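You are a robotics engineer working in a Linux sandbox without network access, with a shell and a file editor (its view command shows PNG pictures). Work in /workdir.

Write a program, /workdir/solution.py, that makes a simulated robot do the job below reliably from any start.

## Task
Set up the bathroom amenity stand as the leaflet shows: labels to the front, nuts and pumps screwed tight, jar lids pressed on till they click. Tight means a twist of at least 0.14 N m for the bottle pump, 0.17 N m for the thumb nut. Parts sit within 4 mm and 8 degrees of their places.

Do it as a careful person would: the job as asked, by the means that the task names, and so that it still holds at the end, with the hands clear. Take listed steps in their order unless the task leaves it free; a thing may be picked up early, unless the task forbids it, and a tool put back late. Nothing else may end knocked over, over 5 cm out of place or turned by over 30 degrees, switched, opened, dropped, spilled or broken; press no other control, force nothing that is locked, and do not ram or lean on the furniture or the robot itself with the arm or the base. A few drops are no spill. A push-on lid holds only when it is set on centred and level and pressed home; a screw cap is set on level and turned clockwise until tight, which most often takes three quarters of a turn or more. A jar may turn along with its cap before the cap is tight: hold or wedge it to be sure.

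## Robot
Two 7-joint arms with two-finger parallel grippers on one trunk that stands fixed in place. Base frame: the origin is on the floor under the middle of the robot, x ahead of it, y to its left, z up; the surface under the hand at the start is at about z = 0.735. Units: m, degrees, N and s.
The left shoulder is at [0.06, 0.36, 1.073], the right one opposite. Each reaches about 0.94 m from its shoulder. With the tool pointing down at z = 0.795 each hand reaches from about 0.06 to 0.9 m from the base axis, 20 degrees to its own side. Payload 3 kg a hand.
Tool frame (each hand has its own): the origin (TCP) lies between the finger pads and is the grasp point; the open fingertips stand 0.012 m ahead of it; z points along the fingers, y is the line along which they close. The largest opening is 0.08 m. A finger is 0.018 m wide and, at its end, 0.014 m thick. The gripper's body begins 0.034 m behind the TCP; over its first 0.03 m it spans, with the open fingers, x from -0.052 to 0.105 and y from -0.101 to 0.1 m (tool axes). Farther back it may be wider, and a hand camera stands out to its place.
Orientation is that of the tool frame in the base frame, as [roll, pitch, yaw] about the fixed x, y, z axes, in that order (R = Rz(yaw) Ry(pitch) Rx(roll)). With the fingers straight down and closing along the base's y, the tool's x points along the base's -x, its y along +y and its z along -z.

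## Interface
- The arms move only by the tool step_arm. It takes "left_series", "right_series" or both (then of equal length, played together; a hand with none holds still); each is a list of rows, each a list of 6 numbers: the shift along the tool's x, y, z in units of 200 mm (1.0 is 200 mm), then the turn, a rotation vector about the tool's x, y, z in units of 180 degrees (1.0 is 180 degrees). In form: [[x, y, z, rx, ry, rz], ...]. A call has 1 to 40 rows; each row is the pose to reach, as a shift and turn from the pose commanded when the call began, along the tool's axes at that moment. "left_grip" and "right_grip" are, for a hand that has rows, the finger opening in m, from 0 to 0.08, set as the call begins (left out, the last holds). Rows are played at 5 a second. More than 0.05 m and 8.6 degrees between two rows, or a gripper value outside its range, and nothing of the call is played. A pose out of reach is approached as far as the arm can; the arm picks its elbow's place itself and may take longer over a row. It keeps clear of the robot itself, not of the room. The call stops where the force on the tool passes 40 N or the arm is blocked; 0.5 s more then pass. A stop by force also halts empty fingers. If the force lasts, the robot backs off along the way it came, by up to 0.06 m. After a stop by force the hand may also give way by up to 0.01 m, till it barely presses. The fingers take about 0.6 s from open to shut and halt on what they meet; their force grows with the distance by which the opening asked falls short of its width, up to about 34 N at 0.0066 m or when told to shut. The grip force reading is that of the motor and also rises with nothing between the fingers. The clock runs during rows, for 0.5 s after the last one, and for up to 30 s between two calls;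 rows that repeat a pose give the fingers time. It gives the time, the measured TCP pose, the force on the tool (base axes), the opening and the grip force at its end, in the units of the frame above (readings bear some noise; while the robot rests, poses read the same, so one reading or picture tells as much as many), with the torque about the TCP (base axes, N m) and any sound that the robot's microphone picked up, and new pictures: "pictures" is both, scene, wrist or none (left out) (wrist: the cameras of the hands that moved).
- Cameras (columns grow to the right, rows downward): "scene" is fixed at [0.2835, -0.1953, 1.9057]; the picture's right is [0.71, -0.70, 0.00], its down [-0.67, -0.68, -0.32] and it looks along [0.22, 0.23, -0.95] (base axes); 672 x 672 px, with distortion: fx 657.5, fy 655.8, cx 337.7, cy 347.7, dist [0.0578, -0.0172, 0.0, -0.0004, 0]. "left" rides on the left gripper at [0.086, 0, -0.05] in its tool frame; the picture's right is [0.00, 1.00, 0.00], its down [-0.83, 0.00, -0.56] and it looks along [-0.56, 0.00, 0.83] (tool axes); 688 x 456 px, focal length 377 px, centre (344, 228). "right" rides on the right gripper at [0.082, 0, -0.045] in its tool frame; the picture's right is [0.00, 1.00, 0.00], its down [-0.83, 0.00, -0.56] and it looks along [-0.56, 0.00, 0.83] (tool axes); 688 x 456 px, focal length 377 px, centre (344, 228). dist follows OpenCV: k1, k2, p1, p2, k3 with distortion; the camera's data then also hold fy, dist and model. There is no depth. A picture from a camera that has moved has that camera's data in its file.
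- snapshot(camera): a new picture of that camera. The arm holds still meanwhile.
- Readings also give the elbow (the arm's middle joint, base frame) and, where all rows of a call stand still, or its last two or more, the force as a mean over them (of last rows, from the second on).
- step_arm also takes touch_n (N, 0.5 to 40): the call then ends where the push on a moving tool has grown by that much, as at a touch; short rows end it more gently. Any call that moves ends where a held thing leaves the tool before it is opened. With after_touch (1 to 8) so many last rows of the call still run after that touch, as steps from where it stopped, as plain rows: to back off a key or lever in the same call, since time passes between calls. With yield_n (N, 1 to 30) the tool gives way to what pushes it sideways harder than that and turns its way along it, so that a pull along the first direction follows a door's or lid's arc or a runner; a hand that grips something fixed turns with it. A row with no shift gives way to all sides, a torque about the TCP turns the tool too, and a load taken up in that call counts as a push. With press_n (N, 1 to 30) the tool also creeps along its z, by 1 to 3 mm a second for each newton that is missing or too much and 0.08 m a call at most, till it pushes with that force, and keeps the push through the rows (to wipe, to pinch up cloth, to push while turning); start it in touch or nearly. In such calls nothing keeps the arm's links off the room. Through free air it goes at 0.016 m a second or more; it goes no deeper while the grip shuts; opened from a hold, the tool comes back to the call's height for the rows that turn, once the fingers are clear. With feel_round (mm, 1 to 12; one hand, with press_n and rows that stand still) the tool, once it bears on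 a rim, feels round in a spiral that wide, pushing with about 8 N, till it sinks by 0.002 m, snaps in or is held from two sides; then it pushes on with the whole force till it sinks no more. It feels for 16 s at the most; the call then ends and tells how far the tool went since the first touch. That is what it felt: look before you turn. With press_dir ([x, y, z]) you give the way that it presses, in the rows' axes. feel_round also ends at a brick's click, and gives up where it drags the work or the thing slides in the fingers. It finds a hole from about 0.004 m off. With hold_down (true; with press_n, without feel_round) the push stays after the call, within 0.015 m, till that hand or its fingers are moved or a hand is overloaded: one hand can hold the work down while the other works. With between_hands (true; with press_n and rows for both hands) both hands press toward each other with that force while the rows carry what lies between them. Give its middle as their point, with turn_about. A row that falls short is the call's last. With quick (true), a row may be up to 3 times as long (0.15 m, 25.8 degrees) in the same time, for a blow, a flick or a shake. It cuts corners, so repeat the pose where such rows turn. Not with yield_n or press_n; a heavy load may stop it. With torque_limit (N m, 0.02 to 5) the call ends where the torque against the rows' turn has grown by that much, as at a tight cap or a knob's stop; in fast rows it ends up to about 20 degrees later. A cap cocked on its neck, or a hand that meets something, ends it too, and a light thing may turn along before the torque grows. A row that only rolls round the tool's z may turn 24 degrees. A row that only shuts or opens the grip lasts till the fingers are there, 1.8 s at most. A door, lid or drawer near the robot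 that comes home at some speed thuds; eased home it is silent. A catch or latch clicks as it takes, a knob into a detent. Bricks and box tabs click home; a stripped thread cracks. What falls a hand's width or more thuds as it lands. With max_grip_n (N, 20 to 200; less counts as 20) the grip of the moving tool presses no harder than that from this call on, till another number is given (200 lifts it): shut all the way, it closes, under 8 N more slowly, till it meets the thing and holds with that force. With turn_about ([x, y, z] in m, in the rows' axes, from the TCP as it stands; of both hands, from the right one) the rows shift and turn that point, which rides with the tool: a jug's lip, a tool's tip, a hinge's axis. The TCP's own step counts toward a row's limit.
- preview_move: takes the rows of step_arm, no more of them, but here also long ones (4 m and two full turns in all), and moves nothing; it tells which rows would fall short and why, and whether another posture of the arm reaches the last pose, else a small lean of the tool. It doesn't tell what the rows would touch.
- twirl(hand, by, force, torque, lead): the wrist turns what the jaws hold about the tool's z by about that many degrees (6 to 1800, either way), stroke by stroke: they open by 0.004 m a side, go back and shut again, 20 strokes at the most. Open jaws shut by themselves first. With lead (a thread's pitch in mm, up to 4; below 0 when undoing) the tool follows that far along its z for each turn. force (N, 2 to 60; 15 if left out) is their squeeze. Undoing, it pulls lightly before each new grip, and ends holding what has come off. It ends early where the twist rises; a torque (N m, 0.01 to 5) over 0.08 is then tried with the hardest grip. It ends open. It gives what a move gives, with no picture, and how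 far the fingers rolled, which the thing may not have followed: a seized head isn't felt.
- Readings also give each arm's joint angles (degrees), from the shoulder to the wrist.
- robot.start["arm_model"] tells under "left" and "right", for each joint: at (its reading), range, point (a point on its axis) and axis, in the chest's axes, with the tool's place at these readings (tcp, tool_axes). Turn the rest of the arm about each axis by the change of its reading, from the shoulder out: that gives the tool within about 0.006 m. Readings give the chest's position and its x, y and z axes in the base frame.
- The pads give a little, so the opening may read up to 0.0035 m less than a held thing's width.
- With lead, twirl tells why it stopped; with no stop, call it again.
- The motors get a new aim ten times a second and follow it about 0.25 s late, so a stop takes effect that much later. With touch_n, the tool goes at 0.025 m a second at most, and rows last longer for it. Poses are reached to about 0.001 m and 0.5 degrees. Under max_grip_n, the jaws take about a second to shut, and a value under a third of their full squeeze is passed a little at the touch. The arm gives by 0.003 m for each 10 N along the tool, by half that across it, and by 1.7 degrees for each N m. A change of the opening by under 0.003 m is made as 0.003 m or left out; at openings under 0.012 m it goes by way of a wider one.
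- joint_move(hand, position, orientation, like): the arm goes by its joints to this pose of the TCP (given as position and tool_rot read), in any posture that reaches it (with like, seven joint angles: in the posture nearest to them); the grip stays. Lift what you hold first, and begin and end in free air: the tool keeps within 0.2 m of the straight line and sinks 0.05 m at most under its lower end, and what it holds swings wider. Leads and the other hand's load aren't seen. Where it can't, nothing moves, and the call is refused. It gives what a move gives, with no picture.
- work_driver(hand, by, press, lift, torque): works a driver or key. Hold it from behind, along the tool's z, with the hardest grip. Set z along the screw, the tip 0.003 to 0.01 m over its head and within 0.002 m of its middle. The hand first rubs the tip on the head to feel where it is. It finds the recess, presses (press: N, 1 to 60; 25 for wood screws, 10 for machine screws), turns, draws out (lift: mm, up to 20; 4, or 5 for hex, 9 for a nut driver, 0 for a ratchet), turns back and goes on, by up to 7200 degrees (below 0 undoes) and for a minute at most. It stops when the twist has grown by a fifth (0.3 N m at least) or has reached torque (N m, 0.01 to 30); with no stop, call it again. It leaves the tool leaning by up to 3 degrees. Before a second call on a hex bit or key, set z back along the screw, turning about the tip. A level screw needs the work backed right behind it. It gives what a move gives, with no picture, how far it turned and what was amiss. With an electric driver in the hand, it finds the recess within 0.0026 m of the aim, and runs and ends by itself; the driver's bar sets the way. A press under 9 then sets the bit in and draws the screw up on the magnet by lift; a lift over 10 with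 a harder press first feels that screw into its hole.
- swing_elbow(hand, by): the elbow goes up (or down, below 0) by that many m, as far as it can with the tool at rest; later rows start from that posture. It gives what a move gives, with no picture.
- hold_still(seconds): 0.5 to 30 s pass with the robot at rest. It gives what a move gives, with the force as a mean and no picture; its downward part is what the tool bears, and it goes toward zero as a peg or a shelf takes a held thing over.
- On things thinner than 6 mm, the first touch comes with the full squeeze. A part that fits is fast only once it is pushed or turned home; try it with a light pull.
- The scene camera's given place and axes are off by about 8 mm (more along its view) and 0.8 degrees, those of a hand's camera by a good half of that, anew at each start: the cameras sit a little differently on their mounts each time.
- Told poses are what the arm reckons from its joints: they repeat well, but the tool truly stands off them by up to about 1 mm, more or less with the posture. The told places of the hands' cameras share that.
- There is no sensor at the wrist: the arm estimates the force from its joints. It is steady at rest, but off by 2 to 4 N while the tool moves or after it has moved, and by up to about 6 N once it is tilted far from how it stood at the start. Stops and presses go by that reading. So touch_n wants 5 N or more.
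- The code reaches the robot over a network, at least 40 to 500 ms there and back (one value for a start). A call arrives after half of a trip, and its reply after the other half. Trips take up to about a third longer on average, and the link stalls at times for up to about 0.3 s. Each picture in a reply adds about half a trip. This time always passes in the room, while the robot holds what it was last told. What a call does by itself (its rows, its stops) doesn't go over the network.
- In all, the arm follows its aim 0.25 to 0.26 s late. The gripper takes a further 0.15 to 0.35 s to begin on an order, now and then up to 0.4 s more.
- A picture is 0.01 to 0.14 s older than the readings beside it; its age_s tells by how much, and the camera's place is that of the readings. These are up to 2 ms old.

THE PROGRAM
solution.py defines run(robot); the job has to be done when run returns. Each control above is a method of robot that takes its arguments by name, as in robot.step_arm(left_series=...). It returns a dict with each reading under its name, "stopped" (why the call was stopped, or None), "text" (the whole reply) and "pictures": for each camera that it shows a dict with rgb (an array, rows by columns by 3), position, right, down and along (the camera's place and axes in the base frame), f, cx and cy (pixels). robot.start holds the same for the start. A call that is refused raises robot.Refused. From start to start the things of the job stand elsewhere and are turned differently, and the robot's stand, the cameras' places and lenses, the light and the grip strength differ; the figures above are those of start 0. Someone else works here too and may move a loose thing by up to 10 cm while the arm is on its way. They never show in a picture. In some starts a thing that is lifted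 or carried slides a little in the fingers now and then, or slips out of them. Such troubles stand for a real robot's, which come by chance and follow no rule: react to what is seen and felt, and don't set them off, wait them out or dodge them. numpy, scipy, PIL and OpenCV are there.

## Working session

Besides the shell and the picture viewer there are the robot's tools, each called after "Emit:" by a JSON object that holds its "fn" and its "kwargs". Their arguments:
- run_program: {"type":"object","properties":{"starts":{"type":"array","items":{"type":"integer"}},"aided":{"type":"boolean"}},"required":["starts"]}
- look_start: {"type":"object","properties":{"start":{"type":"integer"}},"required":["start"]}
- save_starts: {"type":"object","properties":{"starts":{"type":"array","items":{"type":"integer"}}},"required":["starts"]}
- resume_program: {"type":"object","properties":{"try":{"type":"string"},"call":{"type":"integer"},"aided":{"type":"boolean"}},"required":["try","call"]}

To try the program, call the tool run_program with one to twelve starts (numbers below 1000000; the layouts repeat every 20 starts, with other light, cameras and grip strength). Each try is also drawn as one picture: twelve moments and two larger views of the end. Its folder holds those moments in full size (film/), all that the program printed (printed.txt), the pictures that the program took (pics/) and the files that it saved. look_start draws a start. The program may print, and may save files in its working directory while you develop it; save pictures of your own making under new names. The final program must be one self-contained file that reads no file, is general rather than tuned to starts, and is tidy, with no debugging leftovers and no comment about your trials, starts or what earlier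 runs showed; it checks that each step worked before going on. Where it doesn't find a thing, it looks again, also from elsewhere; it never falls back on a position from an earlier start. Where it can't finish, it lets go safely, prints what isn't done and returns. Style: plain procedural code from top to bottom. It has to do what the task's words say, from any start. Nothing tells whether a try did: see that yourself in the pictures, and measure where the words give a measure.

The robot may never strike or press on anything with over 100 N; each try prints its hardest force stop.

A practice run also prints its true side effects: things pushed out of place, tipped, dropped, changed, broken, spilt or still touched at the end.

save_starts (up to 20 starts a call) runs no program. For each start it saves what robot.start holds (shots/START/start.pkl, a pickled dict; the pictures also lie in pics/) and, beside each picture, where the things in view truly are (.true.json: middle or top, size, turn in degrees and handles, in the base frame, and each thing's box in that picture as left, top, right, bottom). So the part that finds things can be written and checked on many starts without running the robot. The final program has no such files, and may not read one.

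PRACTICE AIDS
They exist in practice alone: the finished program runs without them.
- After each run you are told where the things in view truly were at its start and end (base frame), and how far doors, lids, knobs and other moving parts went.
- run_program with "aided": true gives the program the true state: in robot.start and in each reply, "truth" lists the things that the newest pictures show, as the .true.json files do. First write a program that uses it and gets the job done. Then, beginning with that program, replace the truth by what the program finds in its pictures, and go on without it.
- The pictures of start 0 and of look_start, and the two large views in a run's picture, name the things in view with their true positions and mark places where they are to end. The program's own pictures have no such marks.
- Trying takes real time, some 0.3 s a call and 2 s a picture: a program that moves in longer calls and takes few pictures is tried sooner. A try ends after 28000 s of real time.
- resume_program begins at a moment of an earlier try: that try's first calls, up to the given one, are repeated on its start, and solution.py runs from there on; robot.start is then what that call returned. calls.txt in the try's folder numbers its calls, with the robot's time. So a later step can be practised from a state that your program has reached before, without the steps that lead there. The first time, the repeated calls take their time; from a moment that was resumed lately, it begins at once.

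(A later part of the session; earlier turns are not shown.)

View /tmp/a.png

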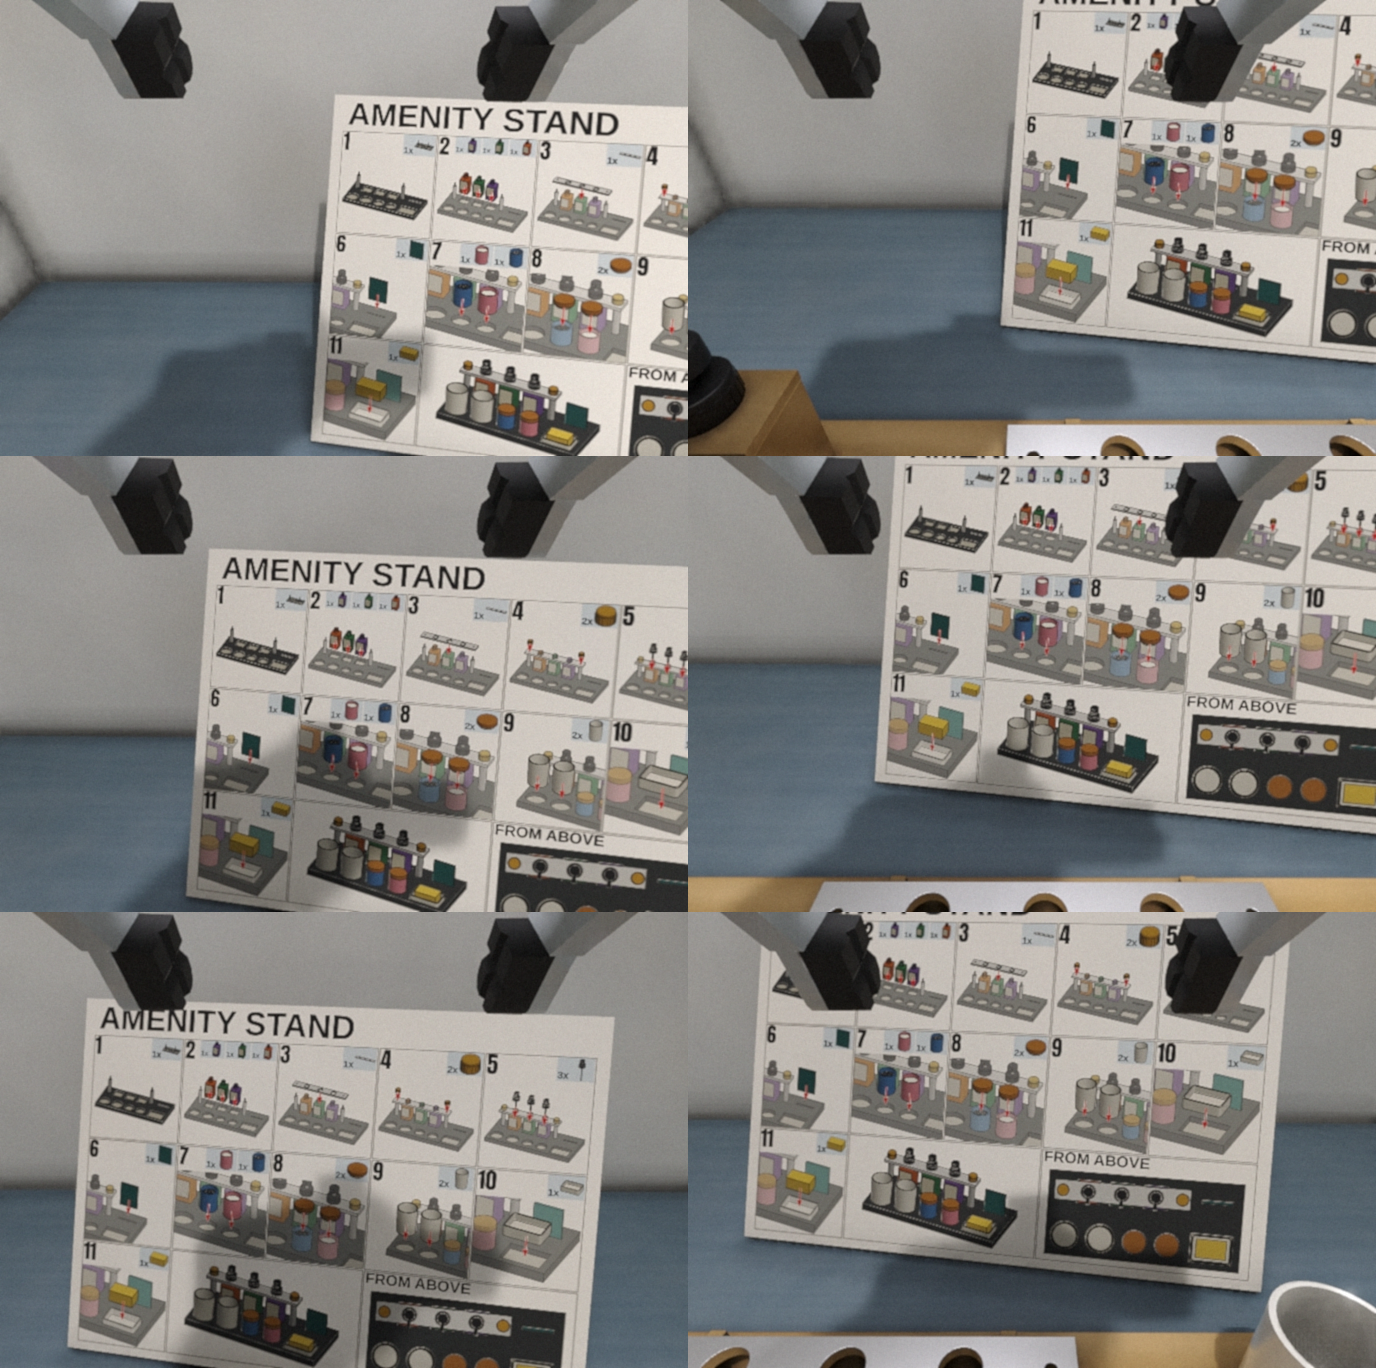

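```bash
cd /workdir
cat > dev/base0.py <<'E'
import numpy as np, cv2, time, pickle
from scipy.spatial.transform import Rotation as Rot
DOWN=np.array([[-1.,0,0],[0,1,0],[0,0,-1]])
def Rz(a): return Rot.from_euler('z',a,degrees=True).as_matrix()
def Ry(a): return Rot.from_euler('y',a,degrees=True).as_matrix()
def Rx(a): return Rot.from_euler('x',a,degrees=True).as_matrix()
S={'pics':[]}
def log(*a):
    with open('log.txt','a') as f: print(*a,file=f)
def pose(h):
    r=S['r']; return np.array(r[h+'_position']),Rot.from_euler('xyz',r[h+'_tool_rot'],degrees=True).as_matrix()
def rows(h,p,R,step=0.04,ang=8):
    p0,R0=pose(h)
    d=R0.T@(np.array(p)-p0); rv=Rot.from_matrix(R0.T@R).as_rotvec()
    n=int(max(1,np.ceil(np.linalg.norm(d)/step),np.ceil(np.degrees(np.linalg.norm(rv))/ang)))
    return [list(d*k/n/0.2)+list(rv*k/n/np.pi) for k in range(1,n+1)]
def go(h,p,R,step=0.04,grip=None,ang=8,hold=0,tag='',**kw):
    rr=rows(h,p,R,step,ang); rr+=[rr[-1]]*hold
    a={h+'_series':rr}
    if grip is not None: a[h+'_grip']=grip
    S['r']=S['robot'].step_arm(**a,**kw)
    r=S['r']
    log(h,tag,'t',r['time_s'],'err',np.round((pose(h)[0]-p)*1000,1),np.round(np.degrees(Rot.from_matrix(pose(h)[1]@R.T).as_rotvec()),2),r['stopped'],r[h+'_wrist_force'],r[h+'_joint angles'],r[h+'_gripper_width'])
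    if r.get('pictures'):
        S['pics'].append(dict(hand=h,tag=tag,r=r))
    return r
def view(h,target,psi,tilt=0,dist=0.25,tag='',**kw):
    R=Rz(psi)@Ry(-tilt)@DOWN
    cam=np.array([0.086,0,-0.05]); along=np.array([-0.563,0,0.826])
    p=np.array(target)-R@(cam+dist*along)
    return go(h,p,R,pictures='wrist',tag=tag,hold=2,**kw)
def save(): pickle.dump(S['pics'],open('pics.pkl','wb'))
E
cat dev/base0.py - > solution.py <<'E'
def run(robot):
    S['robot']=robot; S['r']=robot.start
    c=np.array([0.62,-0.07,0.76])
    go('right',[0.45,-0.5,1.08],DOWN)
    for psi,tilt,d in ((0,0,0.33),(0,-25,0.3),(-45,-10,0.3),(-90,-10,0.3),(-135,-10,0.3),(-180,-10,0.3),(-90,-25,0.27),(0,-15,0.25),(45,-15,0.3)):
        view('left',c,psi,tilt,d,'stand')
    for t,n in (([0.64,0.25,0.79],'bottles'),([0.725,0.25,0.83],'pumps'),([0.535,0.29,0.75],'nuts'),([0.538,0.176,0.755],'dish'),([0.74,-0.07,0.76],'bar')):
        for psi,tilt,d in ((0,0,0.25),(-60,0,0.23),(40,0,0.25),(0,-25,0.22)):
            view('left',t,psi,tilt,d,n)
    view('left',[0.725,0.25,0.82],0,25,0.25,'pumps')
    view('left',[0.6,0.48,0.76],30,0,0.42,'wall')
    view('left',[0.4,0.3,0.735],-20,-30,0.42,'wall')
    go('left',[0.45,0.4,1.08],DOWN)
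    for psi,tilt,d in ((0,0,0.33),(0,-25,0.3),(45,-10,0.3),(90,-10,0.3),(135,-10,0.3),(180,-10,0.3),(90,-25,0.27),(0,-15,0.25),(-45,-15,0.3)):
        view('right',c,psi,tilt,d,'stand')
    for t,n in (([0.72,-0.36,0.79],'mugs'),([0.62,-0.36,0.78],'jars'),([0.62,-0.475,0.78],'sign'),([0.525,-0.35,0.755],'lids'),([0.517,-0.496,0.757],'soap')):
        for psi,tilt,d in ((0,0,0.23),(60,0,0.23),(-60,0,0.23),(0,-25,0.2)):
            view('right',t,psi,tilt,d,n)
    view('right',[0.6,-0.6,0.76],-40,0,0.42,'wall')
    view('right',[0.4,-0.4,0.735],0,-30,0.42,'wall')
    save()
E
```

```text
(no output)
```

Emit:
{"fn": "run_program", "kwargs": {"starts": [14], "aided": true}}

```text
start 14: the program ran to its end; ended at 186 s after 65 calls; force stops 0; side effects: none; picture: runs/003_start14/film.png
truly, at the start (base frame, m): tooth mug middle [0.697, -0.307, 0.783], turned -87.0 degrees; tooth mug middle [0.746, -0.416, 0.783], turned 173.0 degrees; cotton bud jar middle [0.622, -0.325, 0.77], turned -90.0 degrees; cotton pad jar middle [0.622, -0.403, 0.77], turned -90.0 degrees; soap dish middle [0.538, 0.176, 0.756], turned 81.0 degrees; small sign middle [0.62, -0.475, 0.781], turned 0.0 degrees; shampoo bottle middle [0.636, 0.347, 0.795], turned -53.0 degrees; shower gel bottle middle [0.661, 0.242, 0.795], turned -60.0 degrees; body lotion bottle middle [0.632, 0.172, 0.795], turned -90.0 degrees; locking bar middle [0.74, -0.07, 0.76], turned -90.0 degrees; soap bar middle [0.517, -0.496, 0.757], turned -55.0 degrees; bottle pump middle [0.725, 0.315, 0.807], turned -90.0 degrees; bottle pump middle [0.725, 0.253, 0.807], turned -90.0 degrees; bottle pump middle [0.725, 0.191, 0.807], turned -90.0 degrees; thumb nut middle [0.541, 0.322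, 0.752], turned 110.0 degrees; thumb nut middle [0.53, 0.275, 0.752], turned -90.0 degrees
truly, at the end (base frame, m): tooth mug middle [0.697, -0.307, 0.783], turned -87.0 degrees; tooth mug middle [0.746, -0.416, 0.783], turned 173.0 degrees; cotton bud jar middle [0.622, -0.325, 0.77], turned -90.0 degrees; cotton pad jar middle [0.622, -0.403, 0.77], turned -90.0 degrees; soap dish middle [0.538, 0.176, 0.756], turned 81.0 degrees; small sign middle [0.62, -0.475, 0.781], turned 0.0 degrees; shampoo bottle middle [0.636, 0.347, 0.795], turned -53.0 degrees; shower gel bottle middle [0.661, 0.242, 0.795], turned -60.0 degrees; body lotion bottle middle [0.632, 0.172, 0.795], turned -90.0 degrees; soap bar middle [0.517, -0.496, 0.757], turned -55.0 degrees; bottle pump middle [0.725, 0.315, 0.807], turned -90.0 degrees; bottle pump middle [0.725, 0.253, 0.807], turned -90.0 degrees; thumb nut middle [0.541, 0.322, 0.752], turned 110.0 degrees; thumb nut middle [0.53, 0.275, 0.752], turned -90.0 degrees; jar lid middle [0.517, -0.3, 0.753], turned 32.0 degrees; jar lid middle [0.525, -0.39, 0.753], turned -90.0 degrees
```

```bash
cd /workdir; cat > dev/mont.py <<'E'
import cv2,numpy as np
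def mont(ims,cols,path='/tmp/a.png',scale=1):
    h=max(i.shape[0] for i in ims); w=max(i.shape[1] for i in ims)
    rows=(len(ims)+cols-1)//cols
    M=np.zeros((rows*h,cols*w,3),np.uint8)
    for k,i in enumerate(ims):
        if i.ndim==2: i=np.dstack([i]*3)
        M[k//cols*h:k//cols*h+i.shape[0],k%cols*w:k%cols*w+i.shape[1]]=i
    if scale!=1: M=cv2.resize(M,None,fx=scale,fy=scale,interpolation=cv2.INTER_AREA if scale<1 else cv2.INTER_CUBIC)
    cv2.imwrite(path,M[...,::-1])
E
cd dev; cut -c1-150 ../runs/003_start14/log.txt | head -12; python3 -c "
import pickle
from mont import *
P=pickle.load(open('../runs/003_start14/pics.pkl','rb'))
print([(i,p['tag']) for i,p in enumerate(P)])
print(P[0]['r']['truth'])
g=lambda i:P[i]['r']['pictures'][P[i]['hand']]['rgb'][::-1,::-1]
mont([g(i) for i in (1,6,10,29,19,22)],2)
" | cut -c1-900
```

```text
right  t 2.6 err [0.9 0.9 0.2] [-0. -0.  0.] None [0.1, 0.6, 1.0] [-6.7, -24.1, -12.0, 141.7, -5.5, 62.0, -15.0] 0.08
left stand t 5.1 err [-0.   0.3 -0.3] [ 0.  -0.  -0.1] None [-0.8, 0.6, 0.6] [28.9, 19.7, 15.4, 106.4, -6.3, 54.8, 47.0] 0.08
left stand t 7.2 err [-0.5  0.2 -0.3] [-0.09 -0.    0.24] None [-0.1, -1.7, 1.1] [26.1, 56.8, 15.3, 44.6, 2.1, 99.8, 37.1] 0.08
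left stand t 9.6 err [-0.1 -0.  -0.1] [ 0.14  0.   -0.22] None [0.0, -1.1, 0.0] [22.0, 32.2, 19.2, 87.9, -11.8, 71.9, -1.2] 0.08
left stand t 12.0 err [ 0.6 -0.1  0.4] [-0.1   0.3  -0.05] None [-1.7, -0.2, -0.4] [18.0, 34.2, 23.3, 86.4, -21.9, 69.8, -42.6] 0.08
left stand t 14.3 err [-0.   0.6  0.4] [ 0.28 -0.42 -0.02] None [-1.0, -0.3, 1.2] [14.3, 37.2, 28.3, 84.7, -30.6, 63.4, -83.3] 0.08
left stand t 16.7 err [ 0.3 -0.6  0.2] [-0.39 -0.    0.13] None [-0.3, 0.0, 0.0] [9.7, 42.1, 36.0, 81.9, -34.6, 57.9, -125.8] 0.08
left stand t 20.3 err [-0.3 -0.1 -0.2] [ 0.2   0.27 -0.07] None [-1.8, -0.3, 0.2] [34.7, 52.6, 16.0, 56.7, -29.4, 91.8, -39.1] 0.08
left stand t 23.9 err [-0.  -0.1  0.2] [-0.1  -0.    0.13] None [-0.6, -0.5, 0.0] [25.7, 43.5, 14.4, 75.1, -0.8, 74.3, 37.7] 0.08
left stand t 26.3 err [-0.4  0.7 -0.3] [ 0.  0. -0.] None [-0.1, -0.5, -0.5] [28.6, 34.3, 10.0, 84.7, 10.3, 63.9, 77.2] 0.08
left bottles t 29.2 err [ 1.  -0.4  0.9] [-0.1 -0.3 -0.2] None [0.2, -1.2, 0.8] [8.2, 7.7, 3.6, 128.7, -0.7, 43.3, 12.2] 0.08
left bottles t 32.0 err [-0.8 -0.3 -0.7] [0.12 0.19 0.3 ] None [-0.4, -0.5, 0.8] [0.5, 13.4, 7.1, 123.8, -2.5, 43.2, -50.5] 0.08
[(0, 'stand'), (1, 'stand'), (2, 'stand'), (3, 'stand'), (4, 'stand'), (5, 'stand'), (6, 'stand'), (7, 'stand'), (8, 'stand'), (9, 'bottles'), (10, 'bottles'), (11, 'bottles'), (12, 'bottles'), (13, 'pumps'), (14, 'pumps'), (15, 'pumps'), (16, 'pumps'), (17, 'nuts'), (18, 'nuts'), (19, 'nuts'), (20, 'nuts'), (21, 'dish'), (22, 'dish'), (23, 'dish'), (24, 'dish'), (25, 'bar'), (26, 'bar'), (27, 'bar'), (28, 'bar'), (29, 'pumps'), (30, 'wall'), (31, 'wall'), (32, 'stand'), (33, 'stand'), (34, 'stand'), (35, 'stand'), (36, 'stand'), (37, 'stand'), (38, 'stand'), (39, 'stand'), (40, 'stand'), (41, 'mugs'), (42, 'mugs'), (43, 'mugs'),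 (44, 'mugs'), (45, 'jars'), (46, 'jars'), (47, 'jars'), (48, 'jars'), (49, 'sign'), (50, 'sign'), (51, 'sign'), (52, 'sign'), (53, 'lids'), (54, 'lids'), (55, 'lids'), (56, 'lids'), (57, 'soap'), (58, 'soap'), (59, 'soap'), (60, 'soap'), (61, 'wall'), (62, 'wall
[{'name': 'tooth mug', 'centre': [0.697, -0.307, 0.783], 'size': [0.057, 0.056, 0.078], 'yaw': -87.0, 'tilt': 0, 'foot_top_z': [0.744, 0.822]}, {'name': 'tooth mug', 'centre': [0.746, -0.416, 0.783], 'size': [0.057, 0.056, 0.078], 'yaw': 173.0, 'tilt': 0, 'foot_top_z': [0.744, 0.822]}, {'name': 'cotton bud jar', 'centre': [0.622, -0.325, 0.77], 'size': [0.044, 0.044, 0.052], 'yaw': -90.0, 'tilt': 0, 'foot_top_z': [0.744, 0.796]}, {'name': 'cotton pad jar', 'centre': [0.622, -0.403, 0.77], 'size': [0.044, 0.044, 0.052], 'yaw': -90.0, 'tilt': 0, 'foot_top_z': [0.744, 0.796]}, {'name': 'soap dish', 'centre': [0.538, 0.176, 0.756], 'size': [0.076, 0.054, 0.024], 'yaw': 81.0, 'tilt': 0, 'foot_top_z': [0.744, 0.768]}, {'name': 'small sign', 'centre': [0.62, -0.475, 0.781], 'size': [0.056, 0.005, 0.074], 'yaw': 0.0, 'tilt': 0, 'foot_top_z': [0.744, 0.818]}, {'name': 'shampoo bottle', 'centre': 
```

View /tmp/a.png

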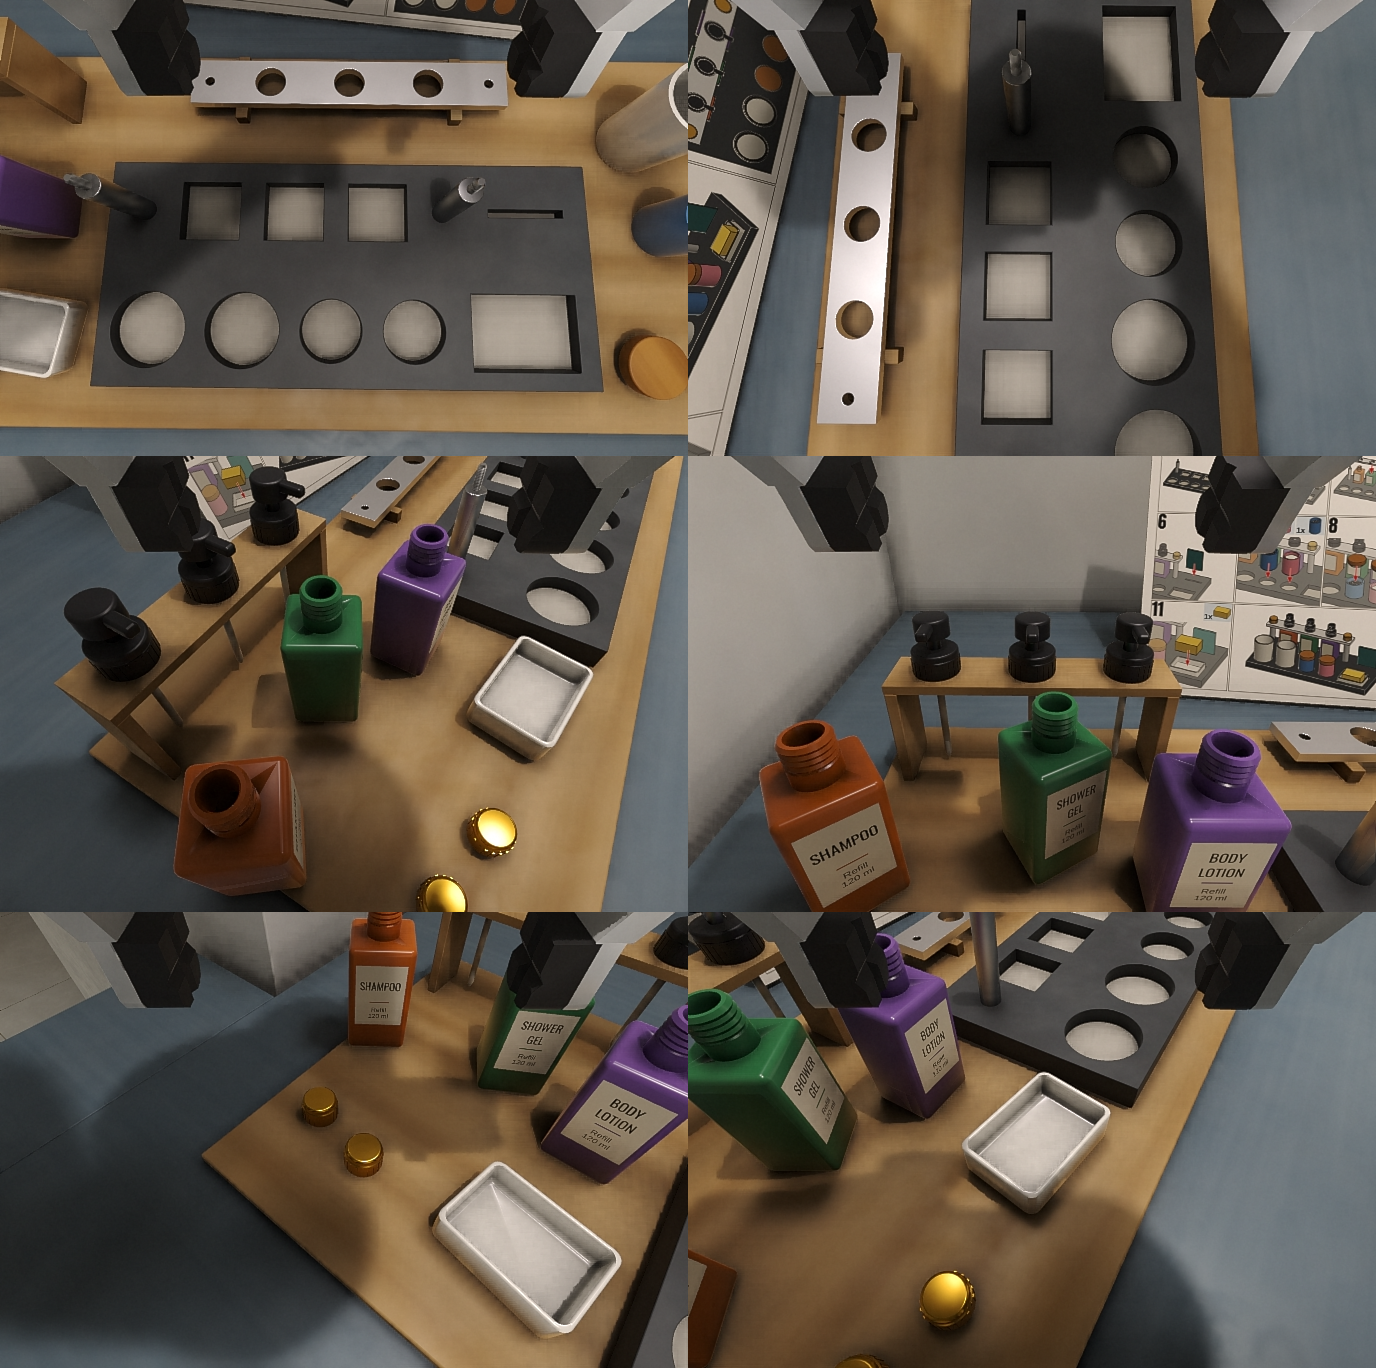

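```bash
cd /workdir/dev; python3 -c "
import pickle
from mont import *
P=pickle.load(open('../runs/003_start14/pics.pkl','rb'))
g=lambda i:P[i]['r']['pictures'][P[i]['hand']]['rgb'][::-1,::-1]
mont([g(i) for i in (45,51,50,56,30,31)],2)
" | cut -c1-900
```

```text
(no output)
```

View /tmp/a.png

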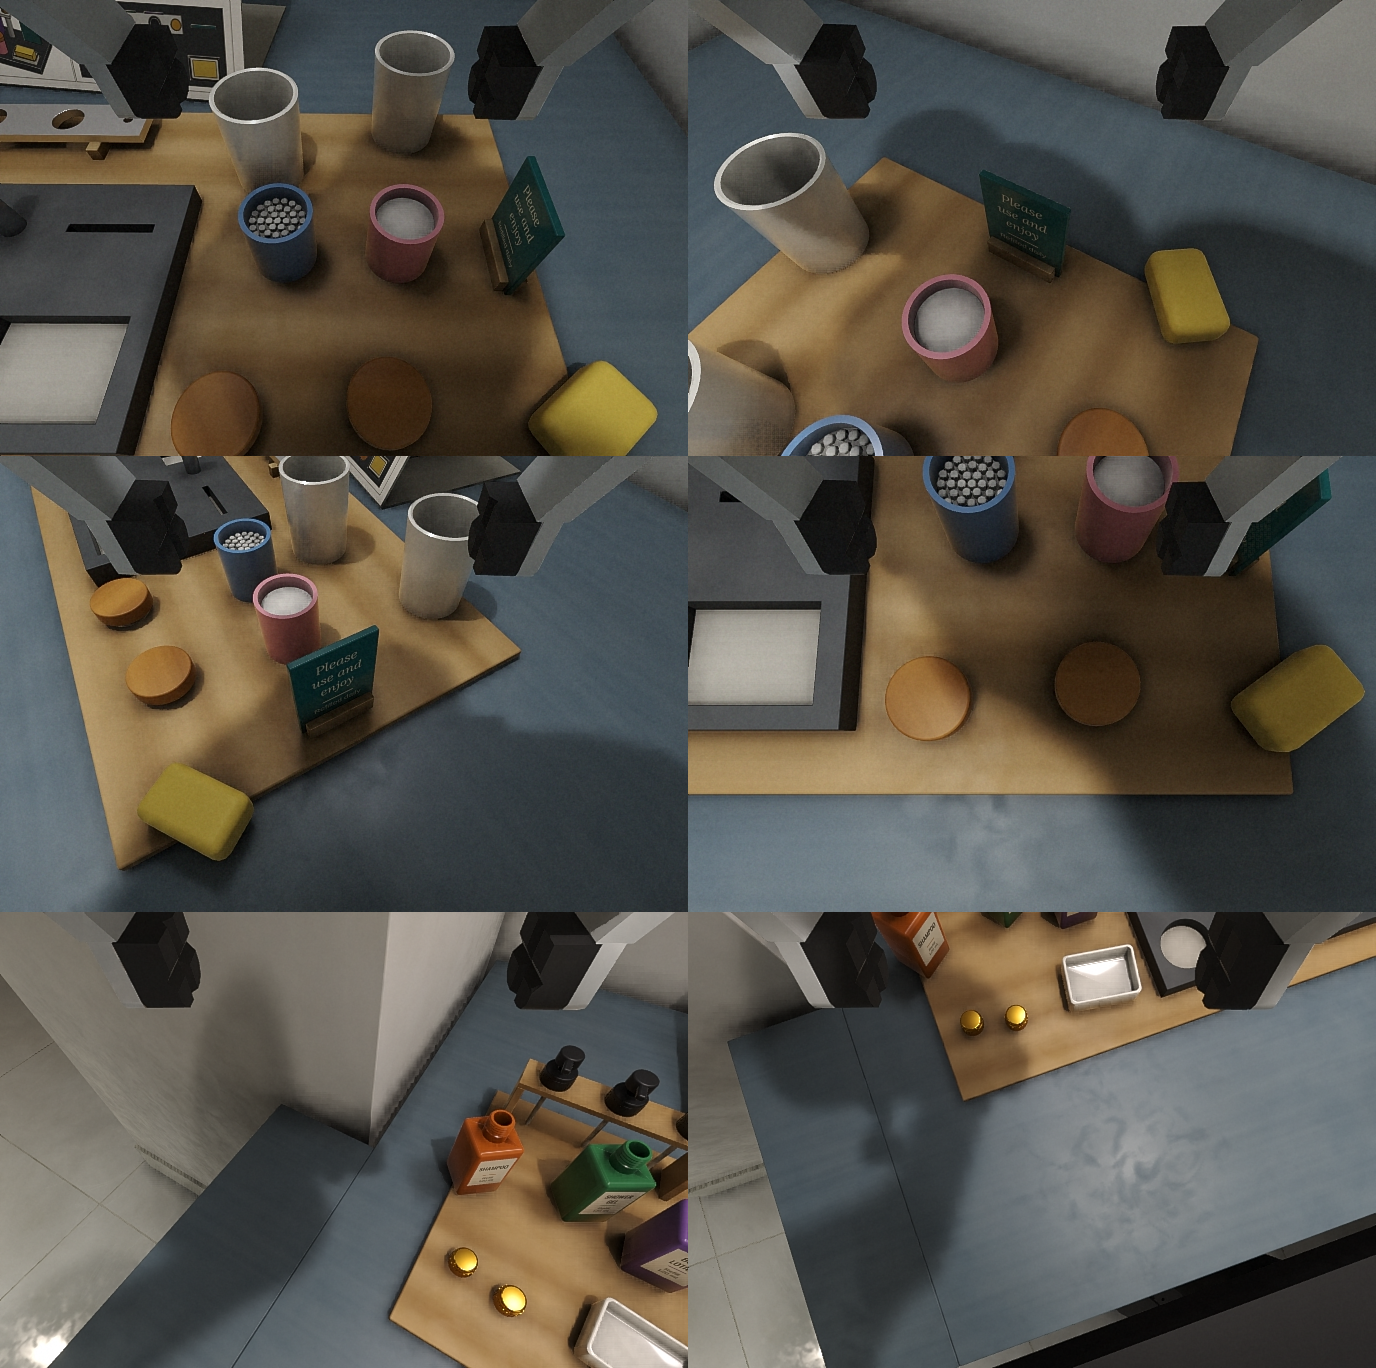

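```bash
cd /workdir/dev; cat > ortho.py <<'E'
import numpy as np,cv2
def proj(p,X):
    d=X-p['position']; z=d@p['along']
    return np.stack([p['cx']+p['f']*(d@p['right'])/z,p['cy']+p['f']*(d@p['down'])/z],-1)
def ortho(p,z,x0,x1,y0,y1,res=0.0005,grid=0.02,org=(0,0)):
    xs=np.arange(x1,x0,-res); ys=np.arange(y1,y0,-res)
    X,Y=np.meshgrid(xs,ys,indexing='ij')
    uv=proj(p,np.stack([X+org[0],Y+org[1],np.full_like(X,z)],-1)).astype(np.float32)
    im=cv2.remap(p['rgb'],uv[...,0],uv[...,1],cv2.INTER_CUBIC)
    if grid:
        for x in np.arange(np.ceil(x0/grid),np.floor(x1/grid)+1)*grid:
            r=int(round((x1-x)/res)); cv2.putText(im,f'{x*1000:.0f}',(0,r+4),0,0.35,(255,255,0))
            for y in np.arange(np.ceil(y0/grid),np.floor(y1/grid)+1)*grid:
                c=int(round((y1-y)/res)); cv2.drawMarker(im,(c,r),(255,0,0),0,4)
        for y in np.arange(np.ceil(y0/grid),np.floor(y1/grid)+1)*grid:
            c=int(round((y1-y)/res)); cv2.putText(im,f'{y*1000:.0f}',(c-10,10),0,0.35,(255,255,0))
    return im
E
python3 -c "
import pickle
from mont import *
from ortho import *
P=pickle.load(open('../runs/003_start14/pics.pkl','rb'))
g=lambda i:P[i]['r']['pictures'][P[i]['hand']]
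mont([ortho(g(i),0.762,-0.24,0.04,-0.24,0.24,0.0004,org=(0.74,-0.07)) for i in (1,33)],1)
" | cut -c1-900
```

```text
(no output)
```

View /tmp/a.png

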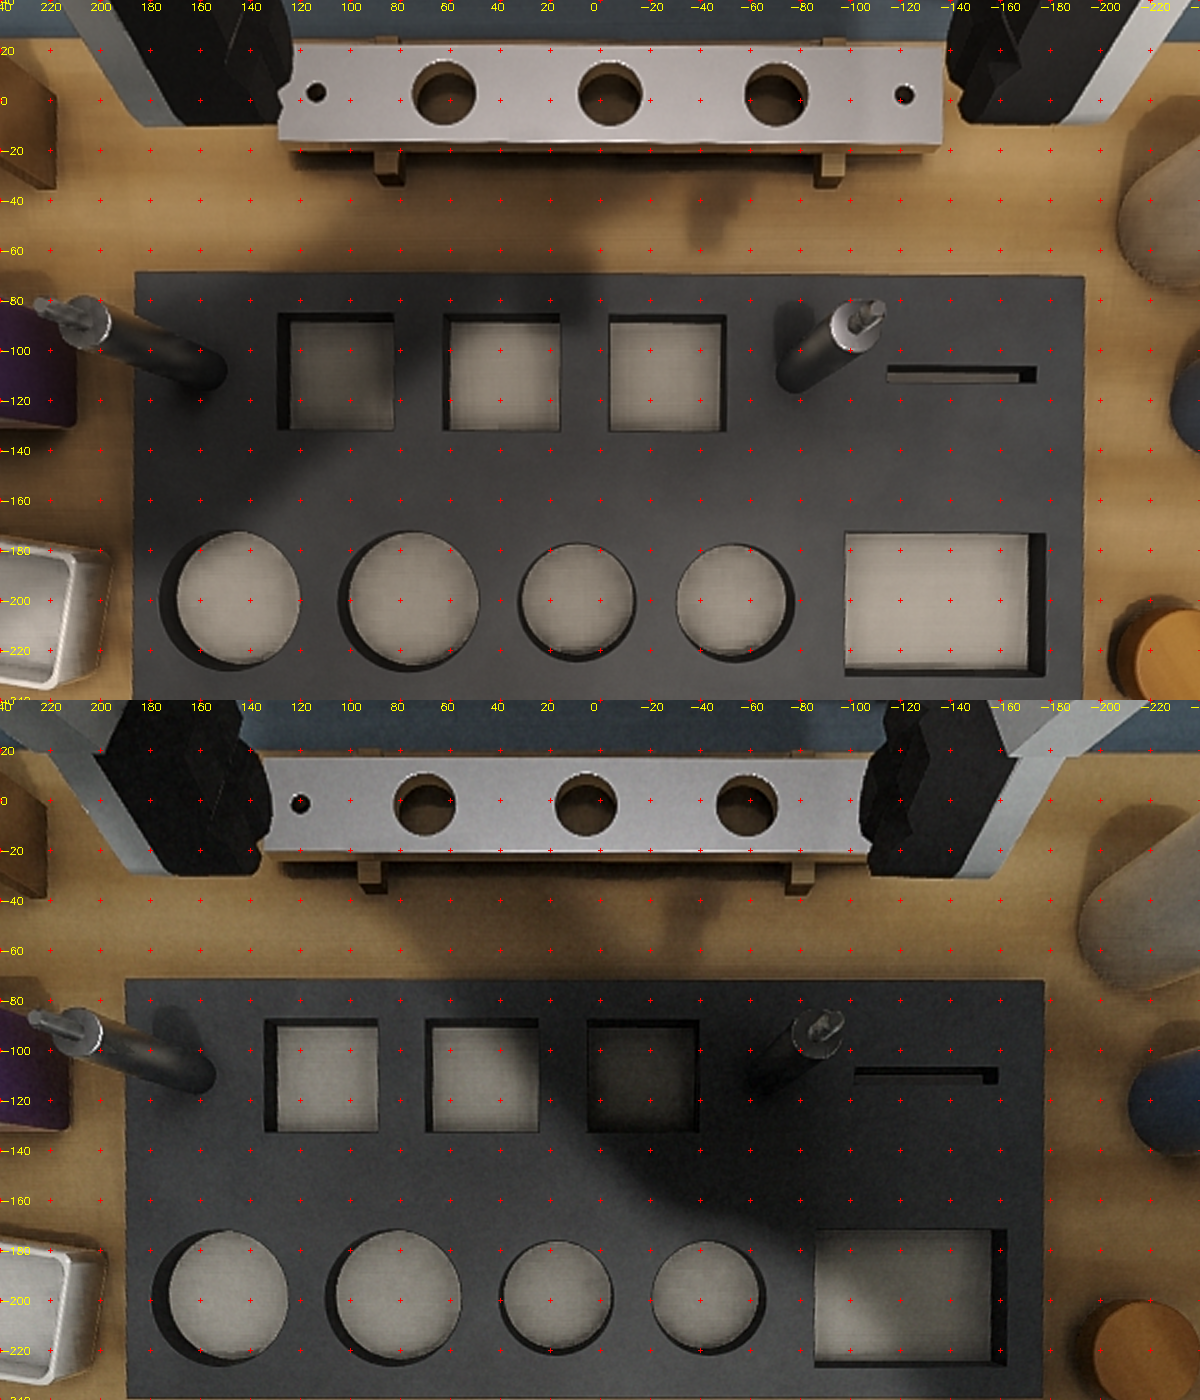

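```bash
cd /workdir/dev; cat > cal0.py <<'E'
import numpy as np,cv2,pickle,sys
from scipy.spatial.transform import Rotation as Rot
from scipy.optimize import least_squares
from mont import mont
def load(path):
    V=[]
    for p in pickle.load(open(path,'rb')):
        h=p['hand']; q=p['r']['pictures'][h]
        A=Rot.from_matrix(np.array([q['right'],q['down'],q['along']])).as_matrix()
        V.append(dict(hand=h,tag=p['tag'],rgb=q['rgb'],C=np.array(q['position']),A=A,f=q['f'],c=np.array([q['cx'],q['cy']]),
           img=cv2.GaussianBlur(q['rgb'].astype(np.float32),(0,0),0.7),r=p['r']))
    return V
def cam(v,k):
    return v['C']+v['A'].T@k[:3], Rot.from_rotvec(k[3:6]).as_matrix()@v['A']
def proj(v,k,X):
    C,A=cam(v,k); d=(X-C)@A.T; n=d[:,:2]/d[:,2:]
    n=n*(1+k[7]*(n**2).sum(1,keepdims=True))
    return v['c']-0.5+v['f']*(1+k[6])*n
def prof(img,uv,n,L,st=0.5):
    s=np.arange(-L-1,L+1+1e-6,st); t=np.stack([-n[:,1],n[:,0]],1)
    acc=0
    for o in (-1,0,1):
        P=(uv[:,None]+s[None,:,None]*n[:,None]+o*t[:,None]).astype(np.float32)
        acc=acc+cv2.remap(img,P[...,0],P[...,1],cv2.INTER_LINEAR,borderMode=cv2.BORDER_REPLICATE)
    return s,acc/3
def peak(s,g):
    i=np.clip(g.argmax(1),1,g.shape[1]-2); r=np.arange(len(g))
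    a,b,c=g[r,i-1],g[r,i],g[r,i+1]
    return s[i]+np.clip(0.5*(a-c)/np.minimum(a-2*b+c,-1e-9),-1,1)*(s[1]-s[0]),b
G0=dict(xb=0.045,xf=-0.045,yb=0.042,pb=0.066,wb=0.023,ym1=0.150,ym2=0.080,rm=0.028,yj1=0.012,yj2=-0.049,rj=0.0235,yd=-0.131,dx=0.028,dy=0.0395,depth=0.012,sx0=-0.088,sx1=0.084,sy0=-0.187,sy1=0.187)
def rect(cx,cy,a,b,n=8):
    P=[];N=[];t=np.linspace(-.85,.85,n)
    for s in (1,-1):
        P+=[(cx+s*a,cy+u*b) for u in t];N+=[(s,0)]*n
        P+=[(cx+u*a,cy+s*b) for u in t];N+=[(0,s)]*n
    return np.array(P),np.array(N,float),lambda q:np.maximum(abs(q[:,0]-cx)-a,abs(q[:,1]-cy)-b)
def circ(cx,cy,r,n=32):
    t=np.arange(n)*2*np.pi/n;N=np.stack([np.cos(t),np.sin(t)],1)
    return np.array([cx,cy])+r*N,N,lambda q:np.hypot(q[:,0]-cx,q[:,1]-cy)-r
def shapes(g):
    return [rect(g['xb'],g['yb']+i*g['pb'],g['wb'],g['wb']) for i in (-1,0,1)]+[circ(g['xf'],g[y],g[r]) for y,r in (('ym1','rm'),('ym2','rm'),('yj1','rj'),('yj2','rj'))]+[rect(g['xf'],g['yd'],g['dx'],g['dy']),rect((g['sx0']+g['sx1'])/2,(g['sy0']+g['sy1'])/2,(g['sx1']-g['sx0'])/2,(g['sy1']-g['sy0'])/2,20)]
def world(T,P): return T[:3]+P@Rot.from_rotvec(T[3:6]).as_matrix().T
def measure(v,k,T,g,L):
    C=Rot.from_rotvec(T[3:6]).as_matrix().T@(cam(v,k)[0]-T[:3])
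    sh=shapes(g);low=[];ok=[];pol=[]
    for j,(P,N,sd) in enumerate(sh):
        far=((C[:2]-P)*N).sum(1)<0
        if j==len(sh)-1: low.append(far*0);ok.append(far);pol.append(np.ones(len(P)));continue
        z=-g['depth']*far; z2=-g['depth']*(~far)
        q=P+(C[:2]-P)*((z2-z)/(C[2]-z))[:,None]
        low.append(far*1);ok.append(sd(q)<-0.0003);pol.append(-np.ones(len(P)))
    low,ok,pol=map(np.concatenate,(low,ok,pol));P=np.vstack([s[0] for s in sh]);N=np.vstack([s[1] for s in sh])
    X=np.c_[P,-g['depth']*low];uv=proj(v,k,world(T,X))
    t=proj(v,k,world(T,X+1e-4*np.c_[-N[:,1],N[:,0],0*low]))-uv; n=np.stack([t[:,1],-t[:,0]],1);n/=np.linalg.norm(n,axis=1)[:,None]
    n*=np.sign(((proj(v,k,world(T,X+1e-4*np.c_[N,0*low]))-uv)*n).sum(1))[:,None]
    ok&=(uv[:,0]>8)&(uv[:,0]<680)&(uv[:,1]>8)&(uv[:,1]<448)&~((uv[:,1]>330)&(abs(uv[:,0]-344)>125))
    s,p=prof(v['img'],uv,n,L); p=p.mean(2)
    if GAM!=1: p=(p/128)**GAM*128
    gr=(p[:,2:]-p[:,:-2])*pol[:,None]
    o,b=peak(s[1:-1],gr); ok&=b>4
    return dict(i=np.nonzero(ok)[0],low=low[ok],uv=(uv+o[:,None]*n)[ok],n=n[ok],pol=pol[ok])
GAM=1
if __name__=='__main__':
    GAM=float(sys.argv[1]); full=int(sys.argv[2])
    V=[v for v in load('../runs/003_start14/pics.pkl') if v['tag'] in('stand','bar')]
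    names=[n for n in G0 if n not in('xb','yb')]
    H=['left','right']
    x=np.r_[np.zeros(16),[0.585,-0.07,0.762,0,0,0]*2,[G0[n] for n in names],np.zeros(2),np.zeros(6*len(V))]
    def un(x):
        g=dict(G0);g.update(zip(names,x[28:28+len(names)]));return {'left':x[:8],'right':x[8:16]},{'left':x[16:22],'right':x[22:28]},g,x[28+len(names):30+len(names)],x[30+len(names):].reshape(-1,6)
    for it,L in enumerate((14,14,8,5,3,2,2)):
        K,T,g,b,E=un(x);M=[measure(v,K[v['hand']],T[v['hand']]+e,g,L) for v,e in zip(V,E)]
        def res(x):
            K,T,g,b,E=un(x);P=np.vstack([s[0] for s in shapes(g)]);o=[]
            for v,m,e in zip(V,M,E):
                uv=proj(v,K[v['hand']],world(T[v['hand']]+e,np.c_[P[m['i']],-g['depth']*m['low']]))
                o.append(((uv-m['uv'])*m['n']).sum(1)+b[H.index(v['hand'])]*m['pol'])
            w=1/0.0004 if it>3 else 1e5
            return np.concatenate(o+[E[:,:3].ravel()*w,E[:,3:].ravel()*w*0.4,np.r_[x[6:8],x[14:16]]*(10 if it>2 and full else 1e5),b*(1 if it>3 else 100),(x[28:28+len(names)]-[G0[n] for n in names])*(1e4 if it<2 else 1)])
        r=least_squares(res,x,loss='soft_l1' if it<3 else 'cauchy',f_scale=1 if it<3 else 0.5,x_scale='jac',max_nfev=8);x=r.x
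        print(it,np.median(abs(r.fun)),len(r.fun))
    K,T,g,b,E=un(x);np.set_printoptions(precision=2,suppress=True,linewidth=150)
    for h in H: print(h,K[h][:3]*1e3,np.degrees(K[h][3:6]),K[h][6:]*100,T[h][:3]*1e3,np.degrees(T[h][3:]))
    print({k:round(float(v)*1e3,2) for k,v in g.items()},b)
    print(np.c_[E[:,:3]*1e3,np.degrees(E[:,3:])].std(0),abs(E[:,:3]).max(0)*1e3)
    pickle.dump((K,T,g),open('cal14.pkl','wb'))
E
export OMP_NUM_THREADS=1; (time python3 cal0.py 1 1 ) > /tmp/o1 2>&1; python3 cal0.py 1 0 > /tmp/o2; cat /tmp/o1 /tmp/o2
```

```text
0 0.27026632845927706 5172
1 0.17713636804544763 5248
2 0.15599911199356598 5223
3 0.14200305733017393 5208
4 0.12149927581138065 5192
5 0.12125425420352579 5185
6 0.11328555754656493 5189
left [ 1.59 -0.42  4.47] [-0.03 -0.21  0.37] [0.11 0.2 ] [585.48 -70.18 762.5 ] [0.06 0.03 0.09]
right [-4.31  2.58 -5.82] [-0.38  0.2   0.16] [0.3 0.3] [585.81 -69.11 762.17] [ 0.05 -0.03  0.09]
{'xb': 45.0, 'xf': -45.04, 'yb': 42.0, 'pb': 65.07, 'wb': 22.46, 'ym1': 148.02, 'ym2': 78.03, 'rm': 27.09, 'yj1': 12.01, 'yj2': -50.05, 'rj': 22.59, 'yd': -132.14, 'dx': 27.63, 'dy': 38.73, 'depth': 10.51, 'sx0': -86.35, 'sx1': 84.36, 'sy0': -186.62, 'sy1': 186.55} [0.03 0.03]
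[0.12 0.08 0.24 0.02 0.01 0.01] [0.4  0.18 0.95]

real	0m14.259s
user	0m13.839s
sys	0m0.344s
0 0.27026632845927706 5172
1 0.17713636804544763 5248
2 0.15599911199356598 5223
3 0.14654703321961504 5208
4 0.12367467174297136 5193
5 0.11720877174536663 5184
6 0.11278704382374212 5184
left [ 1.61 -0.42  4.91] [-0.03 -0.21  0.37] [-0.  0.] [585.49 -70.18 762.47] [0.07 0.06 0.09]
right [-4.24  2.66 -4.76] [-0.4   0.21  0.15] [0. 0.] [585.82 -69.11 762.16] [ 0.06 -0.    0.08]
{'xb': 45.0, 'xf': -45.05, 'yb': 42.0, 'pb': 65.06, 'wb': 22.47, 'ym1': 148.05, 'ym2': 78.02, 'rm': 27.11, 'yj1': 12.01, 'yj2': -50.04, 'rj': 22.6, 'yd': -132.18, 'dx': 27.65, 'dy': 38.8, 'depth': 10.51, 'sx0': -86.35, 'sx1': 84.35, 'sy0': -186.75, 'sy1': 186.64} [0.04 0.04]
[0.13 0.08 0.27 0.02 0.01 0.02] [0.45 0.17 1.06]
```

```bash
cd /workdir/dev; python3 -c "
from cal0 import *
V=load('../runs/003_start14/pics.pkl')
g=lambda i:V[i]['rgb'][::-1,::-1]
def z(i,x,y,w=110,h=110,gain=1.6): return cv2.resize(np.clip(g(i)[y:y+h,x:x+w]*gain,0,255).astype(np.uint8),None,fx=4,fy=4,interpolation=cv2.INTER_CUBIC)
mont([z(1,250,160),z(6,280,30),z(29,290,145,gain=2.5),z(29,490,265),z(10,30,120,gain=2.5),z(19,300,170),z(10,430,0),z(50,105,170),z(50,285,170,gain=2.2)],3)
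"
```

```text
(no output)
```

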